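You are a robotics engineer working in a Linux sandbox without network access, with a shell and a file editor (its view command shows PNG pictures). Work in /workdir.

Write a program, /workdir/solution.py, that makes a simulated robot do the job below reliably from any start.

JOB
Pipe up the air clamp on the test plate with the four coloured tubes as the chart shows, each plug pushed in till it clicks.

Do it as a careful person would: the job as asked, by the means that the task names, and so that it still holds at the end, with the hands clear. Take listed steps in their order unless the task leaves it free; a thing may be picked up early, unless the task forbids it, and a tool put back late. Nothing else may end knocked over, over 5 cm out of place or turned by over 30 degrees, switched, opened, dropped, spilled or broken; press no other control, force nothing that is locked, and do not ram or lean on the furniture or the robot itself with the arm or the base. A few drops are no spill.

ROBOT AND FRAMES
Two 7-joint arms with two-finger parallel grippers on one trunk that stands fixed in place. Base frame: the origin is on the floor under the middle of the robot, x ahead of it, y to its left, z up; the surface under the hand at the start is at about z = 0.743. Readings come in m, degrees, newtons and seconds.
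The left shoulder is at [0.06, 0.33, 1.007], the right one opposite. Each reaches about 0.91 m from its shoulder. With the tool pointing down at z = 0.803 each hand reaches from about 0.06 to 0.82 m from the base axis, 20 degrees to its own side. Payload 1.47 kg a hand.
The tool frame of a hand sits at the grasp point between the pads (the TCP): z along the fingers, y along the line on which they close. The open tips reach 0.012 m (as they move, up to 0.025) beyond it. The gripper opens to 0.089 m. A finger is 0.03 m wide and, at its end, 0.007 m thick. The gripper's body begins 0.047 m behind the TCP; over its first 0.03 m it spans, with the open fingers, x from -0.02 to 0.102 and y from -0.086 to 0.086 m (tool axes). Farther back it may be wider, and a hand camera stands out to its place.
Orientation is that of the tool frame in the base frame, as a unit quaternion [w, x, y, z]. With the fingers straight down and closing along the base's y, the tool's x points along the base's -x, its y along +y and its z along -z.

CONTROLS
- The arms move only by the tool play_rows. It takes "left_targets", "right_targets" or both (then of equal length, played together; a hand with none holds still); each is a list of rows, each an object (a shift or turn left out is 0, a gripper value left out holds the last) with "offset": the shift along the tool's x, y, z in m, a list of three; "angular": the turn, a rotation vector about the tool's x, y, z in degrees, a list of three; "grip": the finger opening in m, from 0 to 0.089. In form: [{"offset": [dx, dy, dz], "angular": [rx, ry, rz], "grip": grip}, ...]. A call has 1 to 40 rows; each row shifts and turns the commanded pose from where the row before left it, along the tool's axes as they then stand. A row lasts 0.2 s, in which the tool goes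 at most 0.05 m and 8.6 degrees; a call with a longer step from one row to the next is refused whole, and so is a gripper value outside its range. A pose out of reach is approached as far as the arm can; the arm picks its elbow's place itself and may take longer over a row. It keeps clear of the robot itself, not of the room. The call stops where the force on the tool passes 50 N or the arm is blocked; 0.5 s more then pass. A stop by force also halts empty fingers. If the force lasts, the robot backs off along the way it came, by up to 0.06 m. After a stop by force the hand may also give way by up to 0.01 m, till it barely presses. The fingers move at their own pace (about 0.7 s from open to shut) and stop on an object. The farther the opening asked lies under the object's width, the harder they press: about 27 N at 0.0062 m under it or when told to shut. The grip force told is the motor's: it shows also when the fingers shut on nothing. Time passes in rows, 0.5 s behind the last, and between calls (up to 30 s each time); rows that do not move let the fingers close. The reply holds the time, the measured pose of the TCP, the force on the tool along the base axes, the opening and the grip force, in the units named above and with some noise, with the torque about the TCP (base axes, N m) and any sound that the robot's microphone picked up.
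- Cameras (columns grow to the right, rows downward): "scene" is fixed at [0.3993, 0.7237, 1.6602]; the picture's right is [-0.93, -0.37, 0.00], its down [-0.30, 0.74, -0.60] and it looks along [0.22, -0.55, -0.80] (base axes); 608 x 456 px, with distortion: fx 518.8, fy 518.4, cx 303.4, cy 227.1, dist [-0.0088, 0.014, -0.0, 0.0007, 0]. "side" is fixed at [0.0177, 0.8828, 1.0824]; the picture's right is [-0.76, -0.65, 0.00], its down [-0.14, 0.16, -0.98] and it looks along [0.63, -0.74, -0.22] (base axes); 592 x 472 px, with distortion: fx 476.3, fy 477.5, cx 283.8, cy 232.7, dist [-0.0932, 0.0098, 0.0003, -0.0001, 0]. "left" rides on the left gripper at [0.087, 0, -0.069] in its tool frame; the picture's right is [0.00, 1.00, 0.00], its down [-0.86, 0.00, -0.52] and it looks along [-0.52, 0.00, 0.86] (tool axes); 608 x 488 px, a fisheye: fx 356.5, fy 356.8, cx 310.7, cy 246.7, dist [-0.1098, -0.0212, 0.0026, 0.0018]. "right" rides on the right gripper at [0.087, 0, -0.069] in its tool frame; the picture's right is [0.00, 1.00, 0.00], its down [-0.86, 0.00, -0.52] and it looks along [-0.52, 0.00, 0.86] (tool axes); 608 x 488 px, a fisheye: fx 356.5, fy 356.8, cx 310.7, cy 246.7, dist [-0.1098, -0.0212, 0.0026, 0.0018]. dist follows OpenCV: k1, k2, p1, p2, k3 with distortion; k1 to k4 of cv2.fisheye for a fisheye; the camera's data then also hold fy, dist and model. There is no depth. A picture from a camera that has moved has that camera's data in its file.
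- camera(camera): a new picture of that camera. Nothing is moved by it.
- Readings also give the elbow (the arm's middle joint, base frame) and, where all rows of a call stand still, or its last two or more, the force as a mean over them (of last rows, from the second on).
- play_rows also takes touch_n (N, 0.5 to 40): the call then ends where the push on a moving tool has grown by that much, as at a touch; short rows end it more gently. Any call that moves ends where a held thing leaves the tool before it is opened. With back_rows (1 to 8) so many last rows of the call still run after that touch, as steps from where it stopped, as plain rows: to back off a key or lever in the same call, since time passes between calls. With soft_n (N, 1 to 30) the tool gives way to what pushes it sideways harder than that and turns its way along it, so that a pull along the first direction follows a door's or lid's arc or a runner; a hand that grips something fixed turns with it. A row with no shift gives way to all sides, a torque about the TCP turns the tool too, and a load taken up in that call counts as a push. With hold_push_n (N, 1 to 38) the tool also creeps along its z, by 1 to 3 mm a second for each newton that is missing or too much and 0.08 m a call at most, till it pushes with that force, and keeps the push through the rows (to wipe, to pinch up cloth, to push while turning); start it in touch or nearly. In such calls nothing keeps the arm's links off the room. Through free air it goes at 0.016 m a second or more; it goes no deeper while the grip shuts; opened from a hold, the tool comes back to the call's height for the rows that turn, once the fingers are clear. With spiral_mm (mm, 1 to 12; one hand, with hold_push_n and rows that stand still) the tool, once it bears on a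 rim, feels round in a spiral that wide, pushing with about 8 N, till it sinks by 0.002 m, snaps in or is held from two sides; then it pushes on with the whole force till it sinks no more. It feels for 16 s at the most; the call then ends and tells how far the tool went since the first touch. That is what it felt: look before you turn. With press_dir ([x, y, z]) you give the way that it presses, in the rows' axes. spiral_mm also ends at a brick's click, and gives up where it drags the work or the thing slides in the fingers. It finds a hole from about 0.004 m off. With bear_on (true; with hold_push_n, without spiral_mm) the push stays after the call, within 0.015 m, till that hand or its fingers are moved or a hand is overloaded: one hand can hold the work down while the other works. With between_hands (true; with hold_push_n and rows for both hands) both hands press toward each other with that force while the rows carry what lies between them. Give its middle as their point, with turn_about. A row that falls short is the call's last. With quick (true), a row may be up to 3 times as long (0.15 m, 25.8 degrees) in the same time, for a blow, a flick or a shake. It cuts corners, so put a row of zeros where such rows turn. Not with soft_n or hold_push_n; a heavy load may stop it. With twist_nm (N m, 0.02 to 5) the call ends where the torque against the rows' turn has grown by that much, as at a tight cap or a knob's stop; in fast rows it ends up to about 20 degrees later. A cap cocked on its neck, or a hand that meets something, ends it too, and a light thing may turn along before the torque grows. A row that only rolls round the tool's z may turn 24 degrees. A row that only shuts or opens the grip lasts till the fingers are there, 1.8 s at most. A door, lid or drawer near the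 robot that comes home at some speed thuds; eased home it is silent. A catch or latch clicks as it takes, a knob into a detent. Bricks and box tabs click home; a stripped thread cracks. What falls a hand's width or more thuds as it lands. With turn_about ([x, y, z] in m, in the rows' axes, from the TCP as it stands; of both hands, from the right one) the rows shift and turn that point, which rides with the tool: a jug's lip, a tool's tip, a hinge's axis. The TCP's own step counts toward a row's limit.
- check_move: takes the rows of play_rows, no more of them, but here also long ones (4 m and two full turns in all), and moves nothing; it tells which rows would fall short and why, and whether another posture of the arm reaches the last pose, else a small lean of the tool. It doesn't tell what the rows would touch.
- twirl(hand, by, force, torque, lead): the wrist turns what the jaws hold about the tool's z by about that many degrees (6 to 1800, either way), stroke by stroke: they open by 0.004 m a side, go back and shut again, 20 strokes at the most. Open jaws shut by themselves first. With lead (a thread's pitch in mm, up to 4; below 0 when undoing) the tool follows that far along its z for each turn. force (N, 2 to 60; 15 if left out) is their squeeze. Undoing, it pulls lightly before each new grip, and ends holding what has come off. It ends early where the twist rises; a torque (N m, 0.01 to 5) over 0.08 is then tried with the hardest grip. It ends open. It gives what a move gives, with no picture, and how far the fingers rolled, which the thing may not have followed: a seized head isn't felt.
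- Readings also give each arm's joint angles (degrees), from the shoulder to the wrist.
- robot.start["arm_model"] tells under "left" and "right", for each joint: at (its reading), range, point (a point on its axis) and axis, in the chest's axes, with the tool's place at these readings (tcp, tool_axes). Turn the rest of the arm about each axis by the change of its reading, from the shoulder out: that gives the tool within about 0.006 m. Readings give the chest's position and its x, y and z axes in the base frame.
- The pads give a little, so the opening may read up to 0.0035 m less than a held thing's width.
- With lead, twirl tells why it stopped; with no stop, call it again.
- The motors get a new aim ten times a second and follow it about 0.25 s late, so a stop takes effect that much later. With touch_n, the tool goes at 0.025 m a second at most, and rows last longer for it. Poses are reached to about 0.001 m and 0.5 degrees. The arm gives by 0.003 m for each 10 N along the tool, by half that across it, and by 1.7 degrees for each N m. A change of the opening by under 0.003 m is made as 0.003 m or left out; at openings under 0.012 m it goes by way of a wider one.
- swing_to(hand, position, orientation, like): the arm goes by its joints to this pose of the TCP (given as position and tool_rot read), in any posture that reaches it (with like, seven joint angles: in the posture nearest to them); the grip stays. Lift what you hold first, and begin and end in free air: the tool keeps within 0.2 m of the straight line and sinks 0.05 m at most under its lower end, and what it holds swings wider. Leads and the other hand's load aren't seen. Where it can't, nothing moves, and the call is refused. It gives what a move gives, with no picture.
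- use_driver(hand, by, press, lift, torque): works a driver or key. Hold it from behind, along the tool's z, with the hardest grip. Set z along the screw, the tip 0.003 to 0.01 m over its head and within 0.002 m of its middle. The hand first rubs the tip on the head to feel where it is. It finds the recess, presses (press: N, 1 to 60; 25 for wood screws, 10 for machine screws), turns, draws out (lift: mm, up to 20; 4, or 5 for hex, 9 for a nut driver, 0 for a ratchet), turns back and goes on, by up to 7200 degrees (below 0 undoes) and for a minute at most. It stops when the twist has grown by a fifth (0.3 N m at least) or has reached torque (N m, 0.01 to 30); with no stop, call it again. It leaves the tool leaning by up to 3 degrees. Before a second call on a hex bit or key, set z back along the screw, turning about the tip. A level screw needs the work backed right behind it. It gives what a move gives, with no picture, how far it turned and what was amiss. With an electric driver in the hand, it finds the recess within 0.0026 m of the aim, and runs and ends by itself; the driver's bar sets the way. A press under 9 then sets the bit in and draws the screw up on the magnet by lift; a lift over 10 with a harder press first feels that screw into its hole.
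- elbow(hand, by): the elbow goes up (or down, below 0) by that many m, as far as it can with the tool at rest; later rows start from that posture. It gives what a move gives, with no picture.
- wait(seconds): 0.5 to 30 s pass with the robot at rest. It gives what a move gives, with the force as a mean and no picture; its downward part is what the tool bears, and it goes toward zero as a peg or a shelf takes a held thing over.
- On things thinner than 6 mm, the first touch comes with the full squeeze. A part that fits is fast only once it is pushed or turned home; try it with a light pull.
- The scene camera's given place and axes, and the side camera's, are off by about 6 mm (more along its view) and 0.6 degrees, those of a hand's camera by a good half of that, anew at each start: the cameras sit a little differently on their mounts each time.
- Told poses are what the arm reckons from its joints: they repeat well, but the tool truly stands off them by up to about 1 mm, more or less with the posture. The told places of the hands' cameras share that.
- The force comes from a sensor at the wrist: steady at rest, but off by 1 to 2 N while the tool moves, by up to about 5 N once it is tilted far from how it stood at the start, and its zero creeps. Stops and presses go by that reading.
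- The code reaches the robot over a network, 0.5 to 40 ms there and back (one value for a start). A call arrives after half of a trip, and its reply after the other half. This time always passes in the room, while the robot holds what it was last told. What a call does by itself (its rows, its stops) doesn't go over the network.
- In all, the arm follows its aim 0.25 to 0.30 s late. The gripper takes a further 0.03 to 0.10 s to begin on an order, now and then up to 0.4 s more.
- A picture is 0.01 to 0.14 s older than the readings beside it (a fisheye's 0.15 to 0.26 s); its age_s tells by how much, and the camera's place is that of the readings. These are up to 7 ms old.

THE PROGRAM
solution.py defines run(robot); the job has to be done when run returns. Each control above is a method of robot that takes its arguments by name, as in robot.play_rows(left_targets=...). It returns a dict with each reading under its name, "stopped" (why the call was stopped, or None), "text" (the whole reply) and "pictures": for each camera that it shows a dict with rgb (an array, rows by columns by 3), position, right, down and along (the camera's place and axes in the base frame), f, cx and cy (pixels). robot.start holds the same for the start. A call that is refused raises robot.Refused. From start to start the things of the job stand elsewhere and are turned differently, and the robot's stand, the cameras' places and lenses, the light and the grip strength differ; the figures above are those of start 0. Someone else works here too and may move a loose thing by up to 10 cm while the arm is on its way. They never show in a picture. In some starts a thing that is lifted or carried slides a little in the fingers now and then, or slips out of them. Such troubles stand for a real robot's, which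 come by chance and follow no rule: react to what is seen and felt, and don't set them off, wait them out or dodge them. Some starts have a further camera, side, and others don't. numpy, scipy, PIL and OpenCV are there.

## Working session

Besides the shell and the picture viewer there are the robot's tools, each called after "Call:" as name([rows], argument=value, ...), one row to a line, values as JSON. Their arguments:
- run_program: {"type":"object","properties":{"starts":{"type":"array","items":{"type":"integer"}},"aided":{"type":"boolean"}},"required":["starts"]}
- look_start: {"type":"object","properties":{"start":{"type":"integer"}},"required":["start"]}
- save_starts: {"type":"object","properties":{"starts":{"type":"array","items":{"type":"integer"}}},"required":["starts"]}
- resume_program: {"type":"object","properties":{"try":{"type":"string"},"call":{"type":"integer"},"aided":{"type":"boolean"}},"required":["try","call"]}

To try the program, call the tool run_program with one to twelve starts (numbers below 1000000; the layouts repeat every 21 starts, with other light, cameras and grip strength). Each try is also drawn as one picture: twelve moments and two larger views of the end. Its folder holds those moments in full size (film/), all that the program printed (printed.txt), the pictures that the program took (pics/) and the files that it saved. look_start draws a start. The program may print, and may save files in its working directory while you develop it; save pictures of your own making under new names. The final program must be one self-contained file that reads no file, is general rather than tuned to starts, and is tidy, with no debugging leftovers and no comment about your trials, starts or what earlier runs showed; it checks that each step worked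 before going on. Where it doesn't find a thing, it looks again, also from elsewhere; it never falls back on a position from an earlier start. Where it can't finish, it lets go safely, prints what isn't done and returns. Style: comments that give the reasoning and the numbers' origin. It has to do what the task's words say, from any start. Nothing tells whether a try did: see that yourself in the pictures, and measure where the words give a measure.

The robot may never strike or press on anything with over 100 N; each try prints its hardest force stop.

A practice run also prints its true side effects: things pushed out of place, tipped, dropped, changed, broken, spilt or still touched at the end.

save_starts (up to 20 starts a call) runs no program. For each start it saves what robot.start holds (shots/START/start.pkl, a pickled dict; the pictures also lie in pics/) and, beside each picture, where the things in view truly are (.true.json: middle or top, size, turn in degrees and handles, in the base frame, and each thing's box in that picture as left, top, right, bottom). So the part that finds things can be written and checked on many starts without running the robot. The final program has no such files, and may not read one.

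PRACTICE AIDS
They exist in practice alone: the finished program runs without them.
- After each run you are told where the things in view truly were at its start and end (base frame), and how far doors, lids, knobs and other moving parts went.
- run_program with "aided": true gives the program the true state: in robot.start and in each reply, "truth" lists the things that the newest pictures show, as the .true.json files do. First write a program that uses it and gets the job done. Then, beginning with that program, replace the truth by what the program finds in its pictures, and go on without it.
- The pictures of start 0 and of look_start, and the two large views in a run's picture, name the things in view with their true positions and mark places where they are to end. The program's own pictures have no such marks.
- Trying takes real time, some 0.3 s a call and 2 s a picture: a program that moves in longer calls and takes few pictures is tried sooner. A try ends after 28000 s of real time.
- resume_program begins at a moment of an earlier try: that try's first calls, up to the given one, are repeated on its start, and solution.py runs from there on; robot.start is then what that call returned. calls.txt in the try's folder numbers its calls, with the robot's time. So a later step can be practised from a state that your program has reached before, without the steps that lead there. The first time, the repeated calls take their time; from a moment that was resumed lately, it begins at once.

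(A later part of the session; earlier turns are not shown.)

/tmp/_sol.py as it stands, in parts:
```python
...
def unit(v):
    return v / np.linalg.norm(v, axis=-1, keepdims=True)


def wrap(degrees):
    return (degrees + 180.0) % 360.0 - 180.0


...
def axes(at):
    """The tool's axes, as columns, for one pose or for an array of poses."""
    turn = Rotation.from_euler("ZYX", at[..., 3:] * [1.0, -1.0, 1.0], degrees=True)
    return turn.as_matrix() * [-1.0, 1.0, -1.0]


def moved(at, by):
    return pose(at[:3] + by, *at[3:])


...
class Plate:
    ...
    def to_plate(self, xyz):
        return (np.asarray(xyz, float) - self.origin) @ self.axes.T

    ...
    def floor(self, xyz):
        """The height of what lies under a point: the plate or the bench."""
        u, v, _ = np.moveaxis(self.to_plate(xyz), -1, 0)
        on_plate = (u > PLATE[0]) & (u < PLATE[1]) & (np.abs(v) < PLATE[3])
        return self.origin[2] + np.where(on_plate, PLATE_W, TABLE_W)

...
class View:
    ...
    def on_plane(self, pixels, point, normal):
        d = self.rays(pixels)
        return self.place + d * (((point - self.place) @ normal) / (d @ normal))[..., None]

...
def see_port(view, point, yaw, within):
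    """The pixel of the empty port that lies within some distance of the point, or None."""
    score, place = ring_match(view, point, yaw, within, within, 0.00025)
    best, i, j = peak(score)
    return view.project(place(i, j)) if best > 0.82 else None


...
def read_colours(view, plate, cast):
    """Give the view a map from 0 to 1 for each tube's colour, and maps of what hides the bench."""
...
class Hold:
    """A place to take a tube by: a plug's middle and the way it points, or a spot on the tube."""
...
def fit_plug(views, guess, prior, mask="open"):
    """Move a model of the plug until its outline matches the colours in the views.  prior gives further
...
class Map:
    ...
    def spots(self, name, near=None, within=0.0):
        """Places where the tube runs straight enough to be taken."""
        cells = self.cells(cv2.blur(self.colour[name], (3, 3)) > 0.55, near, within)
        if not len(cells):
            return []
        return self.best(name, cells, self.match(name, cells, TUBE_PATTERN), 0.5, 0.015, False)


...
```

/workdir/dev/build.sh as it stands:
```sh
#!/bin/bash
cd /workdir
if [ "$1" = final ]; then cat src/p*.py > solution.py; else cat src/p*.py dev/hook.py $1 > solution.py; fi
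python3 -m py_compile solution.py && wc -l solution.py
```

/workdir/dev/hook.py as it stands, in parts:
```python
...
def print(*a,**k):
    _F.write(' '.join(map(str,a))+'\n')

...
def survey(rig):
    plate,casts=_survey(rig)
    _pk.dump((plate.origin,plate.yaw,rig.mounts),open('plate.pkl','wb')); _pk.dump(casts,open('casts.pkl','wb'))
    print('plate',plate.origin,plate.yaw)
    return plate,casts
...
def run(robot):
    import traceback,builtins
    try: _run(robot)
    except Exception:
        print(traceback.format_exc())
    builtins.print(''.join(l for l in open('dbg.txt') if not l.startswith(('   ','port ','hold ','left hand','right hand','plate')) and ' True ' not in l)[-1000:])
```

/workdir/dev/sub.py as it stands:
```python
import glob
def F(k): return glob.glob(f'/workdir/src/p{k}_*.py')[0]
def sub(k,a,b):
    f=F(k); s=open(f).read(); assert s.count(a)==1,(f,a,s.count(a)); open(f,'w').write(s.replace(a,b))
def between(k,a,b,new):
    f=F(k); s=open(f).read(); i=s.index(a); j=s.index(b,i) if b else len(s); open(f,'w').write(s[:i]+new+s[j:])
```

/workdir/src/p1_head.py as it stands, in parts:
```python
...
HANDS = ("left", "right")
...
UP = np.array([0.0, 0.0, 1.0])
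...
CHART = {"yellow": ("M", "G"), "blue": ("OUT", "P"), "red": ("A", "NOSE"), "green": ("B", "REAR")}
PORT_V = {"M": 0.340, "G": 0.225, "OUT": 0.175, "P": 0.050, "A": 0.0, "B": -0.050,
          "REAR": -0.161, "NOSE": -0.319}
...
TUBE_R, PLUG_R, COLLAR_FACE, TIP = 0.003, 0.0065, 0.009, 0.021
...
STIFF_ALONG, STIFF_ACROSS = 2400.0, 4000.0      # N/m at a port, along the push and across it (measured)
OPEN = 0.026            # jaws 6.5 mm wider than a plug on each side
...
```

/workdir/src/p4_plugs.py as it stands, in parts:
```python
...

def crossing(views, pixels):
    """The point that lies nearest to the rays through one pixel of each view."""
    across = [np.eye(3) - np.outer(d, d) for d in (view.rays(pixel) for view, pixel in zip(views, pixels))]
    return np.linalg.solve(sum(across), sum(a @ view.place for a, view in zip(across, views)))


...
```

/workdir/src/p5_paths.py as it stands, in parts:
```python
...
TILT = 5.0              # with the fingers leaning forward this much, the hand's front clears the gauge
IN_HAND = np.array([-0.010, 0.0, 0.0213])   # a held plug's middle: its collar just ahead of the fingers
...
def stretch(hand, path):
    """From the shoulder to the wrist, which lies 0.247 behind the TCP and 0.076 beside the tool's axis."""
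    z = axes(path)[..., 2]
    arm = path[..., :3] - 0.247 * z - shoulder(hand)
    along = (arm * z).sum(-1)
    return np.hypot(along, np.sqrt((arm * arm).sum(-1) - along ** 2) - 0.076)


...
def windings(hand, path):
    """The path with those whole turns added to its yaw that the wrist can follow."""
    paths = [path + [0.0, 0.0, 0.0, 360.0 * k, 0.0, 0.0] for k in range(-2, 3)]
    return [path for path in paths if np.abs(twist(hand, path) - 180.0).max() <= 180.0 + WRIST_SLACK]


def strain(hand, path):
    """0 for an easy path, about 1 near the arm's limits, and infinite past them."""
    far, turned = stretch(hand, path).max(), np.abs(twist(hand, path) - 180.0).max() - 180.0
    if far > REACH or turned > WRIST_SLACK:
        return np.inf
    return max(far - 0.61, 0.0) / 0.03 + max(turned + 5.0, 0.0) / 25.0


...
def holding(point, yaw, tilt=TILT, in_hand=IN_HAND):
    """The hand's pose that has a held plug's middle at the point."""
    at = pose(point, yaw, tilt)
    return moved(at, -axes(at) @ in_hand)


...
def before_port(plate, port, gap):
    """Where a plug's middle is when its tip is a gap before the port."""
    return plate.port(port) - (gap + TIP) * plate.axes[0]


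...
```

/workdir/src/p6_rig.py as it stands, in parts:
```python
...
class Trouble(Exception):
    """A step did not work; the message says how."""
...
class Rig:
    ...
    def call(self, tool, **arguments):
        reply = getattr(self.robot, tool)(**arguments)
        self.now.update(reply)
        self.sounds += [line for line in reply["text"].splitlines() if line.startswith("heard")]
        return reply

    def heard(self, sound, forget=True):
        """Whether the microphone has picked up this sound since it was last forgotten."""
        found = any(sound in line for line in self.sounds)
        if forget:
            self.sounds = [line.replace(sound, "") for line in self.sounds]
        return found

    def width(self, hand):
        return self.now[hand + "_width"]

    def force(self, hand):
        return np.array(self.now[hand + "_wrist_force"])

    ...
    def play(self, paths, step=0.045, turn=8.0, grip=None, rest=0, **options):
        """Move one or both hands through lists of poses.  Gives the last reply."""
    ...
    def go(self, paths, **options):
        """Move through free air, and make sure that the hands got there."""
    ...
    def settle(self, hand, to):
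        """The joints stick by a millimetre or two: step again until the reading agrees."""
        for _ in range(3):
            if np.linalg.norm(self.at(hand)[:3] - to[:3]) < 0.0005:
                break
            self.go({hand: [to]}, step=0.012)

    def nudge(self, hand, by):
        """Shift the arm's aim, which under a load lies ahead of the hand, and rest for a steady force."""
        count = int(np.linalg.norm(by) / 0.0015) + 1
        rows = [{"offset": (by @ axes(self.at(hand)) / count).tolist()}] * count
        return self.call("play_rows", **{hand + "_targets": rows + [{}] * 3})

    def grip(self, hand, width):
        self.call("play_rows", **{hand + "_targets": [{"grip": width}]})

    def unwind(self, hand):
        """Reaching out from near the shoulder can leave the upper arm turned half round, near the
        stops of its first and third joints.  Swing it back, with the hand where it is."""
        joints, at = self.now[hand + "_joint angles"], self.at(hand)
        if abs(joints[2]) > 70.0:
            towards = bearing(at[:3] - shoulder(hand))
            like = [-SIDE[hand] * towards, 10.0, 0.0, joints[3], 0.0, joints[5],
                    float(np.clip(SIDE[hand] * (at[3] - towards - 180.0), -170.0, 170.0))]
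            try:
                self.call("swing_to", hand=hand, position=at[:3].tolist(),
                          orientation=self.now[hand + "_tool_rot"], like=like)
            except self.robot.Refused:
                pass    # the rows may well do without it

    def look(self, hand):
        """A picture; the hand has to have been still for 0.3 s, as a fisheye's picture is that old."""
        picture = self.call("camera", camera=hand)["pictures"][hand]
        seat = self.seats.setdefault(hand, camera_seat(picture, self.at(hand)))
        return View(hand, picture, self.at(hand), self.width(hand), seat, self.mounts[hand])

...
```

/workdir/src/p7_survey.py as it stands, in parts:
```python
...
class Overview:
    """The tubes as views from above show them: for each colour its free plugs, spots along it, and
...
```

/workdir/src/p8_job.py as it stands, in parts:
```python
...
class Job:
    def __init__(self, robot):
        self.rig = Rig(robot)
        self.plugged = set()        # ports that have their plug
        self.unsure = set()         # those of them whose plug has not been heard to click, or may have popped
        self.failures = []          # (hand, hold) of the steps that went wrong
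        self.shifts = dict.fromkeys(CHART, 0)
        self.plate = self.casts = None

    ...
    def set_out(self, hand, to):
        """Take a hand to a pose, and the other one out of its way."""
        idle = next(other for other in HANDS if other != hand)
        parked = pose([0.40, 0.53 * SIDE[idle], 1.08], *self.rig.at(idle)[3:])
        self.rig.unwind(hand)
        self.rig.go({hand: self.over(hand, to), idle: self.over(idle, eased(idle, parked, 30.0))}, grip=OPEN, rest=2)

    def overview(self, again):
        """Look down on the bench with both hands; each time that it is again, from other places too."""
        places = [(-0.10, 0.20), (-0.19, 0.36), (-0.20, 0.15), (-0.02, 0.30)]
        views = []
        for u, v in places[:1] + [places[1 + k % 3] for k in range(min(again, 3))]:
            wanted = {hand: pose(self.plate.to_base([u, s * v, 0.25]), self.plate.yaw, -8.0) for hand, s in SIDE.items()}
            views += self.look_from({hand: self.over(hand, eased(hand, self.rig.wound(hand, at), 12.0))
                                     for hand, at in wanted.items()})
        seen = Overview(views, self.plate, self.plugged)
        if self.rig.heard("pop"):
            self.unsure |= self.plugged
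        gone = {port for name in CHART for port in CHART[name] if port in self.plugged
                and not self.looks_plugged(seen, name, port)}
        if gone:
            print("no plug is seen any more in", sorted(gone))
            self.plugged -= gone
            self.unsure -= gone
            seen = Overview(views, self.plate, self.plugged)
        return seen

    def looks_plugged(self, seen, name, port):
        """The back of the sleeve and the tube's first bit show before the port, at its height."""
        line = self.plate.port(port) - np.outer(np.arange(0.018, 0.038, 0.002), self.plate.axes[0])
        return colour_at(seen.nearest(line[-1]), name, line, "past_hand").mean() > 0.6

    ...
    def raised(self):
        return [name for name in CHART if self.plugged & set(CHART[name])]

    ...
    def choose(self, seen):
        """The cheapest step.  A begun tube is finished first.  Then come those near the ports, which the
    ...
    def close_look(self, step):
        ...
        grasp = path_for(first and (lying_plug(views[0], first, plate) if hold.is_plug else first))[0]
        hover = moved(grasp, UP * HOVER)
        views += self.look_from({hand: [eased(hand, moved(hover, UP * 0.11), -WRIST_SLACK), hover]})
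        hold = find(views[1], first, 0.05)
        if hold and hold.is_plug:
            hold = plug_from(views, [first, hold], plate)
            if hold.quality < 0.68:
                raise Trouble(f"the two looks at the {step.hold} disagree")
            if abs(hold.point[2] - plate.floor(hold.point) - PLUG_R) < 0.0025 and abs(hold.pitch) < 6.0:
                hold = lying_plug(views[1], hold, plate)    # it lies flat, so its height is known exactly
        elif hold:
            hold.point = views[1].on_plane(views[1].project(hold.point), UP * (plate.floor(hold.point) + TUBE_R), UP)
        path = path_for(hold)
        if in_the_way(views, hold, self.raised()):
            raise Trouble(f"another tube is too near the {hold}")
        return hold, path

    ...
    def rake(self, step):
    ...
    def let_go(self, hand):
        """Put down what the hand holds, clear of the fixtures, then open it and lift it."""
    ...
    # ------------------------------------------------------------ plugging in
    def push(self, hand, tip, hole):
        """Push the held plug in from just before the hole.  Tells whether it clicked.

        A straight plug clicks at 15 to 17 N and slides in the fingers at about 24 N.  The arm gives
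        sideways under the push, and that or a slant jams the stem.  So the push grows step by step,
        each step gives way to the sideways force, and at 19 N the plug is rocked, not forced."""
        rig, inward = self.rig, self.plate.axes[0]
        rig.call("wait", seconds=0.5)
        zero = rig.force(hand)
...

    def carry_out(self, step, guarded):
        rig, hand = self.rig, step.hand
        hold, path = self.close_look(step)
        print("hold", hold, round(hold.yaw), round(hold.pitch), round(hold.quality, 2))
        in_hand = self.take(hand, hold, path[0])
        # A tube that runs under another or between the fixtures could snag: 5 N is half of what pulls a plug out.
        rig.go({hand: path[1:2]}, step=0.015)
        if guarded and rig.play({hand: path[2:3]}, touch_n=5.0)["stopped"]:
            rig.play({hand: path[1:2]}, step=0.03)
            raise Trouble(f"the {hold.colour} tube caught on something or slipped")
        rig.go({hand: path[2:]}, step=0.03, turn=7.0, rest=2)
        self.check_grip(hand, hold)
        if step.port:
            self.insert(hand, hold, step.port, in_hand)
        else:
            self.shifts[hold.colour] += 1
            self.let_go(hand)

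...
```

Call:
run_program(starts=[46,44], aided=true)

```text
start 46: the program ran to its end; ended at 834 s after 500 calls; force stops 0; side effects: none; picture: runs/017_start46/film.png
truly, at the start (base frame, m): yellow air tube middle [0.65, -0.177, 0.75]; yellow plug middle [0.638, -0.02, 0.752], turned 1.0 degrees; yellow plug middle [0.638, -0.334, 0.752], turned 179.0 degrees; blue air tube middle [0.639, 0.119, 0.755]; blue plug middle [0.802, 0.123, 0.753], turned -95.0 degrees; blue plug middle [0.476, 0.123, 0.747], turned 104.0 degrees; red air tube middle [0.58, -0.197, 0.75]; red plug middle [0.599, 0.035, 0.752], turned -6.0 degrees; red plug middle [0.538, -0.425, 0.752], turned 168.0 degrees; green air tube middle [0.566, 0.282, 0.75]; green plug middle [0.519, 0.432, 0.752], turned 12.0 degrees; green plug middle [0.598, 0.127, 0.752], turned -163.0 degrees
truly, at the end (base frame, m): yellow air tube middle [0.619, 0.282, 0.786]; yellow plug middle [0.702, 0.225, 0.79], turned -88.0 degrees; yellow plug middle [0.701, 0.34, 0.79], turned -81.0 degrees; blue air tube middle [0.618, 0.111, 0.796]; blue plug middle [0.702, 0.175, 0.79], turned -92.0 degrees; blue plug middle [0.701, 0.049, 0.79], turned -89.0 degrees; red air tube middle [0.579, -0.196, 0.75]; red plug middle [0.599, 0.035, 0.753], turned 13.0 degrees; red plug middle [0.538, -0.425, 0.753], turned 9.0 degrees; green air tube middle [0.557, 0.287, 0.75]; green plug middle [0.518, 0.44, 0.753], turned 7.0 degrees; green plug middle [0.589, 0.132, 0.753], turned -163.0 degrees; piping chart middle [0.932, 0.036, 0.873], turned -93.0 degrees
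plate [0.7095 0.0001 0.789 ] -0.17095595929698562
left hand: yellow plug at [ 0.637 -0.021  0.752] to G
left hand: yellow plug at [0.395 0.225 0.746] to M
left hand: blue plug at [0.476 0.123 0.746] to P
left hand: blue plug at [0.38  0.095 0.746] to OUT
  that failed: a pose was out of reach
left hand: blue tube at [0.58  0.208 0.75 ] to a better place
  that failed: another tube is too near the blue tube at [0.574 0.198 0.748]
left hand: blue tube at [0.558 0.137 0.75 ] to a better place
left hand: blue plug at [0.427 0.203 0.746] to OUT

start 44: the program ran to its end; ended at 860 s after 492 calls; force stops 0; side effects: none; picture: runs/017_start44/film.png
truly, at the start (base frame, m): yellow air tube middle [0.497, -0.234, 0.75]; yellow plug middle [0.486, -0.077, 0.752], turned 1.0 degrees; yellow plug middle [0.484, -0.391, 0.752], turned 179.0 degrees; blue air tube middle [0.555, 0.042, 0.75]; blue plug middle [0.547, 0.204, 0.752], turned 0.0 degrees; blue plug middle [0.542, -0.12, 0.752], turned 179.0 degrees; red air tube middle [0.627, -0.112, 0.75]; red plug middle [0.613, 0.12, 0.753], turned 7.0 degrees; red plug middle [0.618, -0.344, 0.753], turned 174.0 degrees; green air tube middle [0.58, 0.102, 0.75]; green plug middle [0.575, 0.26, 0.752], turned -3.0 degrees; green plug middle [0.573, -0.056, 0.752], turned -177.0 degrees
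truly, at the end (base frame, m): yellow air tube middle [0.496, -0.234, 0.75]; yellow plug middle [0.48, -0.078, 0.753], turned 4.0 degrees; yellow plug middle [0.481, -0.39, 0.753], turned 177.0 degrees; blue air tube middle [0.567, 0.061, 0.784]; blue plug middle [0.652, 0.125, 0.79], turned -86.0 degrees; blue plug middle [0.652, 0.0, 0.79], turned -88.0 degrees; red air tube middle [0.627, -0.112, 0.75]; red plug middle [0.614, 0.12, 0.753], turned 9.0 degrees; red plug middle [0.618, -0.344, 0.753], turned 160.0 degrees; green air tube middle [0.568, -0.154, 0.783]; green plug middle [0.652, -0.211, 0.79], turned -98.0 degrees; green plug middle [0.652, -0.1, 0.79], turned -95.0 degrees; piping chart middle [0.879, -0.1, 0.873], turned -89.0 degrees
plate [ 0.66   -0.05    0.7898] 0.12582579809496158
left hand: blue plug at [0.546 0.203 0.752] to OUT
right hand: blue tube at [0.411 0.101 0.751] to a better place
right hand: blue plug at [ 0.384 -0.043  0.746] to P
right hand: green plug at [ 0.572 -0.055  0.752] to B
right hand: green plug at [ 0.34  -0.102  0.746] to REAR
  that failed: a move was stopped: stopped in row 1 (right hand): the held thing left the tool; the commanded pose is now the measured one
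right hand: green tube at [ 0.585 -0.235  0.751] to a better place
right hand: green plug at [ 0.391 -0.212  0.746] to REAR
  that failed: the fingers came down on something beside the green plug at [ 0.392 -0.215  0.744]
right hand: green plug at [ 0.395 -0.217  0.746] to REAR
```

```bash
cd /workdir; for r in runs/017_*; do grep '^X' $r/dbg.txt | grep -v ready | sed 's/ END t[0-9]*//; s/inhand/ih/; s/  */ /g; s/F \[.*\] w/w/' | cut -c3-150; done
```

```text
OUT standoff t36 plug [-49. -1. 0.] 90 ih [-0.7 -0.6 0.3] tilt5.0 w13.2/27 
hist True 2 5 6 4 6 7 10 15 16 12* 13 1
OUT new 0 0 0 plug [-9. 0. 0.] 90 ih [-0.7 -0.4 -0. ] tilt4.8 w12.8/28 
hist True 2 5 6 5 8 12 16 17 19 R7* 14 -0
OUT new 1.5 1.5 0 plug [-8. 0. 1.] 87 ih [-1.1 -0.6 -0.4] tilt4.4 w12.8/28 
hist True 7 8 0 S1 6 12 14 10* 12 14 2
OUT new 0 0 5 plug [-8. 0. 0.] 90 ih [-1.2 -0.4 0.1] tilt8.8 w12.8/28 
hist True 7 0 S2 7 14 17 17 18 20 R16 18 20 R16 10* 14 2
OUT new 0 -3 0 plug [-8. 0. 0.] 89 ih [-0.8 -0.5 0.3] tilt3.2 w12.8/28 
P standoff t210 plug [-53. -1. -1.] 90 ih [ 1. -1.2 -0.2] tilt5.2 w12.8/28 
hist True 0 3 6 6 7 12 17 18 R13 18 R9* 10 12 3
P new 0 0 -5 plug [-8. 0. 0.] 90 ih [ 1. -0.9 -0.3] tilt-0.3 w12.8/28 
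hist True -0 2 4 6 3 6 10 12 17 18 17 13 16* -1
P new -1.5 -1.5 0 plug [-8. 0. -1.] 93 ih [ 1.2 -0.5 -0.1] tilt4.2 w12.8/28 
hist True 2 2 4 6 5 6 9 12 9* 13 -0
P new 0 3 0 plug [-8. 0. 0.] 90 ih [ 1.1 -0.6 -0.3] tilt4.5 w12.8/28 
hist True -0 3 4 6 3 6 6 8 12 15 9* 11 14 -0
P new 0 0 0 plug [-8. 0. 0.] 89 ih [ 1.2 -0.5 -0.1] tilt4.2 w12.8/28 
B standoff t356 plug [-50. -1. 0.] 90 ih [ 0.4 -0.3 -0.8] tilt4.8 w12.8/27 
hist True 2 5 6 7 9 13 17 18 R18 R10 18 R7* 12 1
B new 0 0 4 plug [-8. 0. 0.] 90 ih [ 1.2 -0.9 -0.9] tilt9.1 w12.8/28 
hist True 3 3 4 6 6 8 14 16 18 R12 17 20 R8* 10 14 1
B new 3 0 0 plug [-8. 0. 0.] 90 ih [ 1.7 -0.8 -1. ] tilt4.5 w12.8/28 
hist True -0 3 5 7 -0 S0 5 11 15 17 18 R15 18 R16 16 18 R8* 12 1
B new 0 0 -7 plug [-8. 0. 1.] 87 ih [ 2.1 -0.5 -1.4] tilt-2.1 w12.8/28 
hist True -1 1 4 5 4 6 8 12 15 17 19 R9* 12 1
B new 0 0 0 plug [-8. 0. -1.] 92 ih [ 2.5 -0.5 -0.3] tilt4.2 w12.8/28 
REAR standoff t537 plug [-49. -1. -2.] 95 ih [-2. -0.3 1.2] tilt4.7 w12.8/28 
hist True 10 -0 S1 6 11 15 8* 12 15 -2
REAR new 0 -3 0 plug [-8. 0. 0.] 90 ih [-1.8 -0.5 2. ] tilt3.9 w12.8/28 
hist True 9 -1 S1 5 13 14 16 17 17 19 R7* 11 16 1
REAR new 0 0 7 plug [-8. 0. 0.] 91 ih [-1.1 -0.4 1.5] tilt10.6 w12.8/28 
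REAR standoff t688 plug [-49. 1. 1.] 88 ih [-1.3 -0.3 -0.9] tilt5.2 w12.8/28 
hist True 6 8 -1 S1 5 13 8* 10 12 2
REAR new 0 -3 0 plug [-8. 0. 0.] 88 ih [-0.9 0. -0.7] tilt3.4 w12.8/28 
hist True 3 4 6 9 12 16 15 17 18 R18 R14 16 19 R9* 12 2
REAR new 0 0 7 plug [-8. 0. 0.] 90 ih [ 0.1 -0.1 -1.8] tilt11.2 w12.8/28 
hist True 3 2 6 1 S2 6 14 16 16 18 R17 17 20 R18 R7* 11 15 -2
REAR new -3 2 0 plug [-9. 0. 1.] 87 ih [ 1.2 -0.4 -1.8] tilt4.6 w12.8/28 
hist True 3 4 5 6 0 S1 6 14 16 17 R14 16 18 R13 18 R8* 13 2
REAR new 0 0 0 plug [-8. 0. 1.] 88 ih [ 0.3 -0.2 -1.6] tilt3.4 w12.8/28 
G standoff t35 plug [-50. -0. 2.] 96 ih [ 0.5 0. -1.2] tilt5.2 w12.9/28 
hist True 2 4 6 8 13 16 18 18 20 R20 R6* 12 16 -0
G new 0 0 0 plug [-9. -0. -0.] 94 ih [ 1.4 0. -1.6] tilt4.8 w12.9/28 
hist True 2 4 6 4 8 11 14 10* 12 15 -1
G new 1.5 1.5 0 plug [-8. -0. 1.] 90 ih [ 0.6 -0.2 -1.1] tilt4.7 w12.9/28 
hist True 2 5 8 0 S0 10 14 16 17 19 R18 19 R8* 13 2
G new 0 0 5 plug [-8. -0. -0.] 93 ih [ 0.5 -0. -0.9] tilt9.1 w12.9/28 
hist True 5 8 0 S1 6 13 17 19 R13 20 R16 9* 13 2
G new 0 -3 0 plug [-8. -0. 1.] 91 ih [ 1.2 -0.2 -1.4] tilt3.7 w12.9/28 
M standoff t194 plug [-51. 2. -1.] 88 ih [-0.3 0. -0.2] tilt4.8 w12.9/28 
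hist True 4 6 7 8 9 16 17 20 R13 19 R5* 20 -5
M new 0 0 -5 plug [-10. -0. 1.] 89 ih [ 1.1 -0.2 -0.7] tilt-0.2 w12.9/28 
hist True 3 4 6 4 6 8 12 15 10* 13 3
M new -1.5 -1.5 0 plug [-9. -0. 1.] 91 ih [ 0.9 -0.1 -1.1] tilt4.4 w12.9/27 
hist True 2 4 6 4 7 9 15 19 19 R8* 14 -0
M new 0 3 0 plug [-10. -0. 2.] 87 ih [ 1.5 -0.2 -0.8] tilt4.6 w12.9/28 
hist True 2 4 7 7 6 7 9 14 19 20 R7* 15 1
M new 0 0 0 plug [-10. -0. 2.] 87 ih [ 2. -0.1 -0.8] tilt4.4 w12.9/28 
P standoff t346 plug [-51. -1. 2.] 87 ih [ 1.2 -0.5 -2.4] tilt5.2 w12.9/28 
hist True 1 4 6 7 7 6 7 9 13 16 11* 13 15 1
P new 0 0 4 plug [-8. -0. 1.] 90 ih [ 0.9 -0.4 -1.9] tilt8.6 w12.9/28 
hist True 2 3 5 7 6 8 14 16 19 R9 16 20 R14* 0
P new 3 0 0 plug [-8. -0. 1.] 90 ih [ 1.2 -0.3 -1.9] tilt4.2 w12.9/28 
hist True 2 4 7 10 13 15 21 R18 21 R16 21 R8* 17 -3
P new 0 0 -7 plug [-9. -0. 2.] 87 ih [ 2.9 -0.3 -2.4] tilt-1.9 w12.9/28 
hist True 1 3 6 5 8 12 16 18 19 19 R11* 13 1
P new 0 0 0 plug [-8. -0. -0.] 92 ih [ 2.3 -0.1 -1.8] tilt4.8 w12.9/28 
OUT standoff t491 plug [-48. -0. -0.] 91 ih [-1.4 0.3 0.1] tilt5.2 w12.9/27 
hist True 8 1 S2 6 14 18 19 R8* 12 15 1
OUT new 0 -3 0 plug [-9. -0. 2.] 87 ih [-0.3 -0.2 0.7] tilt4.1 w12.9/28 
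hist False 25 32 35 38 38 38 38 38 38 39 38 38 3 8 R9 13 19 23 28 31 37 37 40 R39 40 38 38 38 38 38 38 40 38 38 40 R7 9 13 18 21 27 31 37 38 38 39 3
OUT new 0 0 7 plug [-20. -0. -7.] 94 ih [-2.9 0.5 -1.2] tilt0.4 w12.9/28 
OUT standoff t689 plug [-51. -0. -0.] 90 ih [-0.1 -0.4 -0.6] tilt4.8 w12.9/28 
hist True 7 10 1 S2 10 13 17 10* 12 15 1
OUT new 0 -3 0 plug [-8. -0. 1.] 90 ih [-0.1 -0.1 -0.8] tilt4.2 w12.9/28 
hist True 2 7 1 S2 7 15 17 19 R18 20 R13 20 R9* 16 -3
OUT new 0 0 7 plug [-8. -0. 1.] 91 ih [ 0.4 -0.4 -1.6] tilt10.4 w12.9/28 
hist True 6 9 1 S2 8 14 18 20 R14 19 R15 19 12* 13 2
OUT new -3 2 0 plug [-8. -0. 2.] 88 ih [ 0.9 -0.1 -1.9] tilt3.0 w12.9/28 
hist True 1 4 6 4 6 8 11 15 10* 12 16 2
OUT new 0 0 0 plug [-8. -0. 1.] 89 ih [ 0.8 -0.3 -1.1] tilt4.5 w12.9/28 
```

```bash
cd /workdir; grep -n -B7 "out of reach" runs/017_start46/dbg.txt | cut -c1-260 | tail -12; echo; grep -n -B5 -A3 "left the tool" runs/017_start44/dbg.txt | cut -c1-300 | head -12; echo; grep -n -B12 "OUT new 0 0 7 ready" runs/017_start46/dbg.txt | cut -c1-200 | head -14
```

```text
429-   t616.6 play l [0.6761, 0.1751, 0.8036, -3.4, 0.4, 0.7] w0.0129 F[-28.7, -2.5, -8.7] J[-8, 47, 30, 83, -27, 58, -154]  
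430-X  hist False 25 32 35 38 38 38 38 38 38 39 38 38 3 8 R9 13 19 23 28 31 37 37 40 R39 40 38 38 38 38 38 38 40 38 38 40 R7 9 13 18 21 27 31 37 38 38 39 39 39 R39 39 39 39 38 40 29
431-X OUT new 0 0 7 END t617 plug [-20.  -0.  -7.] 94 inhand [-2.9  0.5 -1.2] tilt0.4 F [-28.7, -2.5, -8.7] w12.9/28  
432-   t617.9 play l [0.6811, 0.1768, 0.8128, -3.0, 2.6, 0.6] w0.0129 F[-11.3, -3.2, -5.8] J[-8, 45, 30, 84, -27, 55, -154]  
433-   t618.8 play l [0.6794, 0.1756, 0.8165, 0.5, 6.5, 0.1] w0.0129 F[2.8, -2.6, -7.2] J[-9, 42, 30, 90, -28, 49, -148]  
434-   t619.5 play l [0.6792, 0.1756, 0.8171, 0.2, 6.4, 0.2] w0.0129 F[12.4, -0.2, -4.6] J[-9, 42, 30, 90, -28, 49, -149]  
435-   t620.4 play l [0.6659, 0.1695, 0.8138, -0.1, 3.8, -0.2] w0.0129 F[-0.9, 0.6, 0.5] J[-9, 42, 31, 90, -27, 51, -149]  
436:  that failed: a pose was out of reach

417-   t606.1 play r [0.6368, -0.2107, 0.8106, 360.6, 10.6, -0.1] w0.0128 F[-0.8, 1.8, -8.4] J[-25, 36, 42, 108, -40, 40, -142]  
418-X  hist True 9 -1 S1 5 13 14 16 17 17 19 R7* 11 16 1
419-X REAR new 0 0 7 END t606 plug [-8.  0.  0.] 91 inhand [-1.1 -0.4  1.5] tilt10.6 F [-0.8, 1.8, -8.4] w12.8/28  
420-   t608.3 play r [0.6305, -0.2115, 0.8166, 360.5, 12.6, 0.1] w0.0128 F[16.5, 3.7, -8.5] J[-27, 33, 42, 111, -41, 36, -140]  
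421-   t609.2 play r [0.618, -0.2123, 0.8143, 360.3, 4.4, -0.0] w0.0016 F[-0.8, 0.7, -0.5] J[-27, 36, 44, 106, -35, 47, -145]  ['heard: pop']
422:   t609.7 play r [0.617, -0.2147, 0.8113, 360.2, 3.8, -0.2] w0.0000 F[0.6, -0.5, 0.1] J[-27, 36, 44, 106, -35, 48, -145] stopped in row 1 (right hand): the held thing left the tool; the commanded pose  
423:  that failed: a move was stopped: stopped in row 1 (right hand): the held thing left the tool; the commanded pose is now the measured one
424-   t610.7 play r [0.6169, -0.2147, 0.8114, 360.2, 3.8, -0.2] w0.0260 F[0.6, -0.4, 0.2] J[-27, 36, 44, 106, -35, 48, -145]  
425-   t612.0 play r [0.6095, -0.2151, 0.8712, 360.1, 3.8, -0.2] w0.0260 F[0.6, -0.5, 0.1] J[-31, 30, 49, 106, -29, 53, -149]  
426-   t615.4 play l [0.5589, 0.1499, 1.0397, 0.0, -7.9, 0.0] w0.0260 F[-0.5, 1.0, -0.8] J[14, 17, 5, 82, 1, 88, -161] r [0.56, -0.2501, 1.0398, 357.2, -8.0, 0.0] w0.0260 F[0.3, -0.4, -0.1] J[-37, 19, 55, 88, -13, 88, -158]  

361-   t511.7 play l [0.6841, 0.1751, 0.8142, -0.4, 3.3, 0.4] w0.0129 F[-19.2, 2.6, 5.3] J[-8, 45, 30, 84, -27, 55, -151]  
362-   t514.8 play l [0.6878, 0.1751, 0.8139, -0.3, 3.9, 0.1] w0.0129 F[-8.3, 0.5, 0.4] J[-8, 45, 30, 84, -27, 54, -151]  ['heard: snap']
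363-   t516.4 play l [0.6882, 0.1751, 0.814, -0.5, 3.6, 0.1] w0.0129 F[-12.3, 0.8, 1.1] J[-8, 46, 30, 83, -27, 55, -151]  
364-   t517.7 play l [0.6885, 0.1751, 0.8141, -0.4, 3.4, 0.2] w0.0129 F[-15.2, 1.8, 2.0] J[-7, 46, 30, 83, -27, 55, -151]  
365-   t519.6 play l [0.6882, 0.1753, 0.8138, -0.5, 4.1, -0.1] w0.0129 F[-0.6, -2.1, -4.9] J[-8, 45, 30, 84, -27, 54, -151]  
366-X  hist True 8 1 S2 6 14 18 19 R8* 12 15 1
367-X OUT new 0 -3 0 END t520 plug [-9. -0.  2.] 87 inhand [-0.3 -0.2  0.7] tilt4.1 F [-0.6, -2.1, -4.9] w12.9/28  
368-   t521.7 play l [0.6807, 0.1761, 0.8171, -0.3, 5.8, -0.3] w0.0133 F[16.3, -3.9, -7.3] J[-9, 42, 30, 89, -27, 50, -150]  
369-   t523.4 play l [0.6609, 0.1762, 0.8049, -0.4, 10.7, 0.3] w0.0129 F[-1.0, 0.7, 0.5] J[-10, 37, 28, 100, -31, 39, -145]  ['heard: pop']
370-   t524.1 play l [0.6652, 0.1739, 0.8054, 0.1, 11.3, 0.2] w0.0129 F[-11.2, 1.9, 2.1] J[-9, 38, 28, 99, -32, 39, -144]  
371-   t524.9 play l [0.6655, 0.1743, 0.8042, -0.7, 11.2, 0.2] w0.0129 F[-18.9, 1.3, 1.8] J[-9, 38, 28, 100, -32, 39, -145]  
372-   t525.6 play l [0.6669, 0.1742, 0.8026, -0.3, 11.5, 0.0] w0.0129 F[-21.4, 0.2, -1.9] J[-9, 38, 28, 100, -32, 38, -144]  
373:X OUT new 0 0 7 ready t526 plug [-20.  -1.  -6.] 100 inhand [-7.9 -0.1  0.9] tilt11.5 F [-21.4, 0.2, -1.9] w12.9/28  POP
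--
```

```bash
cd /workdir/dev; python3 - <<'E'
from sub import *
sub(4,'''def crossing(views''','''def held_plug(view, colour, in_hand):
    """The plug between the fingers.  One view cannot tell how far away it is: that is taken from the grasp."""
    gripped = view.at[:3] + axes(view.at) @ in_hand
    ray = unit(gripped - view.place)
    return fit_plug([view], Hold(colour, gripped, view.at[3]), lambda point, yaw, pitch: [
        (point - gripped) @ ray / 0.0005, wrap(yaw - view.at[3]) / 0.5, pitch / 20.0], "past_hand")


def crossing(views''')
sub(6,'''        reply = getattr(self.robot, tool)(**arguments)
''','''        try:
            reply = getattr(self.robot, tool)(**arguments)
        except self.robot.Refused as refusal:
            raise Trouble(f"{tool} was refused: {refusal}") from refusal
''')
sub(6,"            except self.robot.Refused:\n                pass","            except Trouble:\n                pass")
sub(8,"if abs(hold.point[2] - plate.floor(hold.point) - PLUG_R) < 0.0025 and abs(hold.pitch) < 6.0:","if hold.point[2] < plate.floor(hold.point) + PLUG_R + 0.0025 and abs(hold.pitch) < 5.0:")
sub(8,'''        self.unsure = set()         # those of them whose plug has not been heard to click, or may have popped
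''','''        self.doubted = set()        # those of them whose plug may have come loose since
        self.pressed = set()        # those that have been pressed home again
''')
between(8,'''        seen = Overview(views, self.plate, self.plugged)
        if self.rig.heard("pop")''','    def looks_plugged','''        seen = Overview(views, self.plate, self.plugged)
        if self.rig.heard("pop"):
            self.doubted |= self.plugged
        self.doubted |= {port for name in CHART for port in CHART[name]
                         if port in self.plugged - self.pressed and not self.looks_plugged(seen, name, port)}
        return seen

''')
between(8,'    def push(self','    def carry_out','''    def push(self, hand, tip, hole, zero):
        """Push the held plug in from just before the hole.  Tells whether it clicked.

        A straight plug clicks at 15 to 17 N and slides in the fingers at about 24 N.  The arm gives
        sideways under the push, and that or a slant jams the stem.  So the push grows step by step,
        each step gives way to the sideways force, and from 18 N on the plug is rocked, not forced."""
        rig, inward = self.rig, self.plate.axes[0]

        def load():
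            return (zero - rig.force(hand)) @ inward

        def depth():
            return (rig.at(hand)[:3] + axes(rig.at(hand)) @ tip - hole) @ inward

        def advance(by):
            reply = rig.nudge(hand, by * inward + (rig.force(hand) - zero + load() * inward) / STIFF_ACROSS)
            if reply["stopped"] or rig.width(hand) < 0.009:
                raise Trouble("the plug left the fingers or the hand was blocked during the push")

        def build_up(force):
            for _ in range(12):
                if load() > force or rig.heard("snap", forget=False):
                    break
                advance(np.clip((force + 1.0 - load()) / STIFF_ALONG, 0.001, 0.0025))

        rig.heard("snap")
        advance(0.006)
        build_up(7.5)
        if depth() < 0.003:     # in the bore it would be 5 mm deep by now, so it is on the rim
            advance(-load() / STIFF_ALONG - 0.002)
            rig.call("play_rows", **{hand + "_targets": [{}] * 3}, hold_push_n=9.0, spiral_mm=5.0,
                     press_dir=(inward @ axes(rig.at(hand))).tolist(), turn_about=tip.tolist())
        for rock in (-4.0, 4.0, -7.0, 7.0):
            if depth() > 0.002:
                build_up(18.0)
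                if not rig.heard("snap", forget=False):
                    rows = [{"angular": [0.0, way * rock / 5.0, 0.0]} for way in (1.0, -1.0) for _ in range(5)]
                    rig.call("play_rows", **{hand + "_targets": rows + [{}] * 3}, turn_about=tip.tolist())
        clicked = rig.heard("snap")
        if clicked:
            build_up(12.0)      # the click comes just before the collar meets the port
        for _ in range(2):      # a loaded arm would jump when the fingers open
            advance(-load() / STIFF_ALONG)
        return clicked

    def leave(self, hand):
        """Let go of a plug in its port, and go up and away from the fixtures."""
        self.rig.grip(hand, OPEN)
        at, inward = self.rig.at(hand), self.plate.axes[0]
        self.rig.go({hand: [moved(at, UP * 0.03 - 0.01 * inward), moved(at, UP * 0.07 - 0.04 * inward)]}, step=0.015)

    def insert(self, hand, colour, port, in_hand):
        """From the stand-off: line the plug up with the port and push it in.  Tells whether it clicked;
        if not, the hand is at the stand-off again."""
        rig, plate, (inward, left, _) = self.rig, self.plate, self.plate.axes
        stand_off, zero = rig.at(hand), rig.force(hand)
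        view = rig.look(hand)
        read_colours(view, plate, self.casts[hand])
        # The picture gives the port's place sideways.  Its height is best taken from the survey, as
        # the plug's was at the grasp: then an error in it cancels.
        hole, pixel = plate.port(port), see_port(view, plate.port(port), plate.yaw, 0.005)
        if pixel is not None:
            hole += (view.on_plane(pixel, hole, inward) - hole) @ left * left
        plug = held_plug(view, colour, in_hand)
        slid = (plug.point - stand_off[:3]) @ axes(stand_off) - in_hand
        print("port", port, pixel, (hole - plate.port(port)).round(4), (slid * 1000).round(1), round(plug.pitch, 1), round(plug.quality, 2), (in_hand - IN_HAND).round(4))
        ready = holding(hole - (TIP + 0.004) * inward, stand_off[3] + wrap(plate.yaw - stand_off[3]), TILT, in_hand)
        rig.go({hand: [ready]}, step=0.008)
        rig.settle(hand, ready)
        clicked = self.push(hand, in_hand + TIP * inward @ axes(ready), hole, zero)
        print("inserted", port, clicked)
        if not clicked:
            rig.go({hand: [moved(rig.at(hand), -0.015 * inward), stand_off]}, step=0.005, rest=2)
        return clicked

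    def press(self, port):
        """Take hold of the plug in a port once more and push it home; or find that it is gone."""
        rig, plate, inward = self.rig, self.plate, self.plate.axes[0]
        print("pressing", port, "again")
        self.doubted.discard(port)
        self.pressed.add(port)
        grasp = holding(before_port(plate, port, -0.008), plate.yaw)    # on the sleeve, home or 5 mm short
        hand, path = min(((hand, path) for hand in HANDS for path in windings(hand, grasp[None])),
                         key=lambda way: strain(*way) + stretch(*way)[0])
        grasp, back = path[0], moved(path[0], UP * 0.06 - 0.04 * inward)
        try:
            self.set_out(hand, back)
            zero = rig.force(hand)
            if see_port(rig.look(hand), plate.port(port), plate.yaw, 0.005) is None:
                rig.go({hand: [moved(grasp, UP * 0.03)]}, step=0.015)
                if rig.play({hand: [grasp]}, step=0.003, touch_n=4.0)["stopped"]:
                    raise Trouble(f"something lies over the plug in {port}")
                rig.grip(hand, 0.0)
            if 0.009 < rig.width(hand) < 0.015:
                self.push(hand, IN_HAND + TIP * inward @ axes(grasp), plate.port(port), zero)
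            else:
                self.plugged.discard(port)
        except Trouble as trouble:
            print("  that failed:", trouble)
        self.leave(hand)

''')
between(8,'''        if step.port:
            self.insert''',None,'''        if not step.port:
            self.shifts[hold.colour] += 1
            self.let_go(hand)
        elif any(self.insert(hand, hold.colour, step.port, in_hand) for _ in range(2)):
            self.plugged.add(step.port)
            self.pressed.discard(step.port)
            self.leave(hand)
        else:
            if hold.colour in self.raised():    # a bent tube would spring off anywhere: unbend it first
                rig.go({hand: path[-2:0:-1]}, step=0.03, turn=7.0)
            raise Trouble(f"the {hold.colour} plug did not click into {step.port}")

    def work(self):
        self.plate, self.casts = survey(self.rig)
        again = 0
        for _ in range(45):     # eight steps would do if all lay well and nothing slipped
            seen = self.overview(again)
            if self.doubted:
                for port in sorted(self.doubted):
                    self.press(port)
                continue
            if len(self.plugged) == len(PORT_V):
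                return
            step = self.choose(seen)
            if step is None:
                again += 1
                if again > 3:
                    raise Trouble("no tube that is left can be seen and reached")
                continue
            again, name = 0, step.hold.colour
            print(f"{step.hand} hand: {step.hold} to {step.port or 'a better place'}")
            near_fixtures = any(self.plate.to_plate(spot.point)[0] > -0.012 for spot in seen.spots[name])
            try:
                if step.route:
                    self.carry_out(step, name not in self.raised() and (seen.covered[name] or near_fixtures))
                else:
                    self.rake(step)
            except Trouble as trouble:
                print("  that failed:", trouble)
                self.failures.append((step.hand, step.hold))
                self.let_go(step.hand)


def run(robot):
    job = Job(robot)
    try:
        job.work()
    except Trouble as trouble:
        print("stopped:", trouble)
    missing = sorted(set(PORT_V) - job.plugged | job.doubted)
    print(f"not done: no plug has clicked into {missing}" if missing else "done: all eight plugs clicked in")
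''')
s=open('hook.py').read()
s=s.replace("'left hand','right hand','plate'","'left hand','right hand','plate'").replace("' True ' not in l","' True' not in l")
open('hook.py','w').write(s)
E
./build.sh
```

```text
1434 solution.py
```

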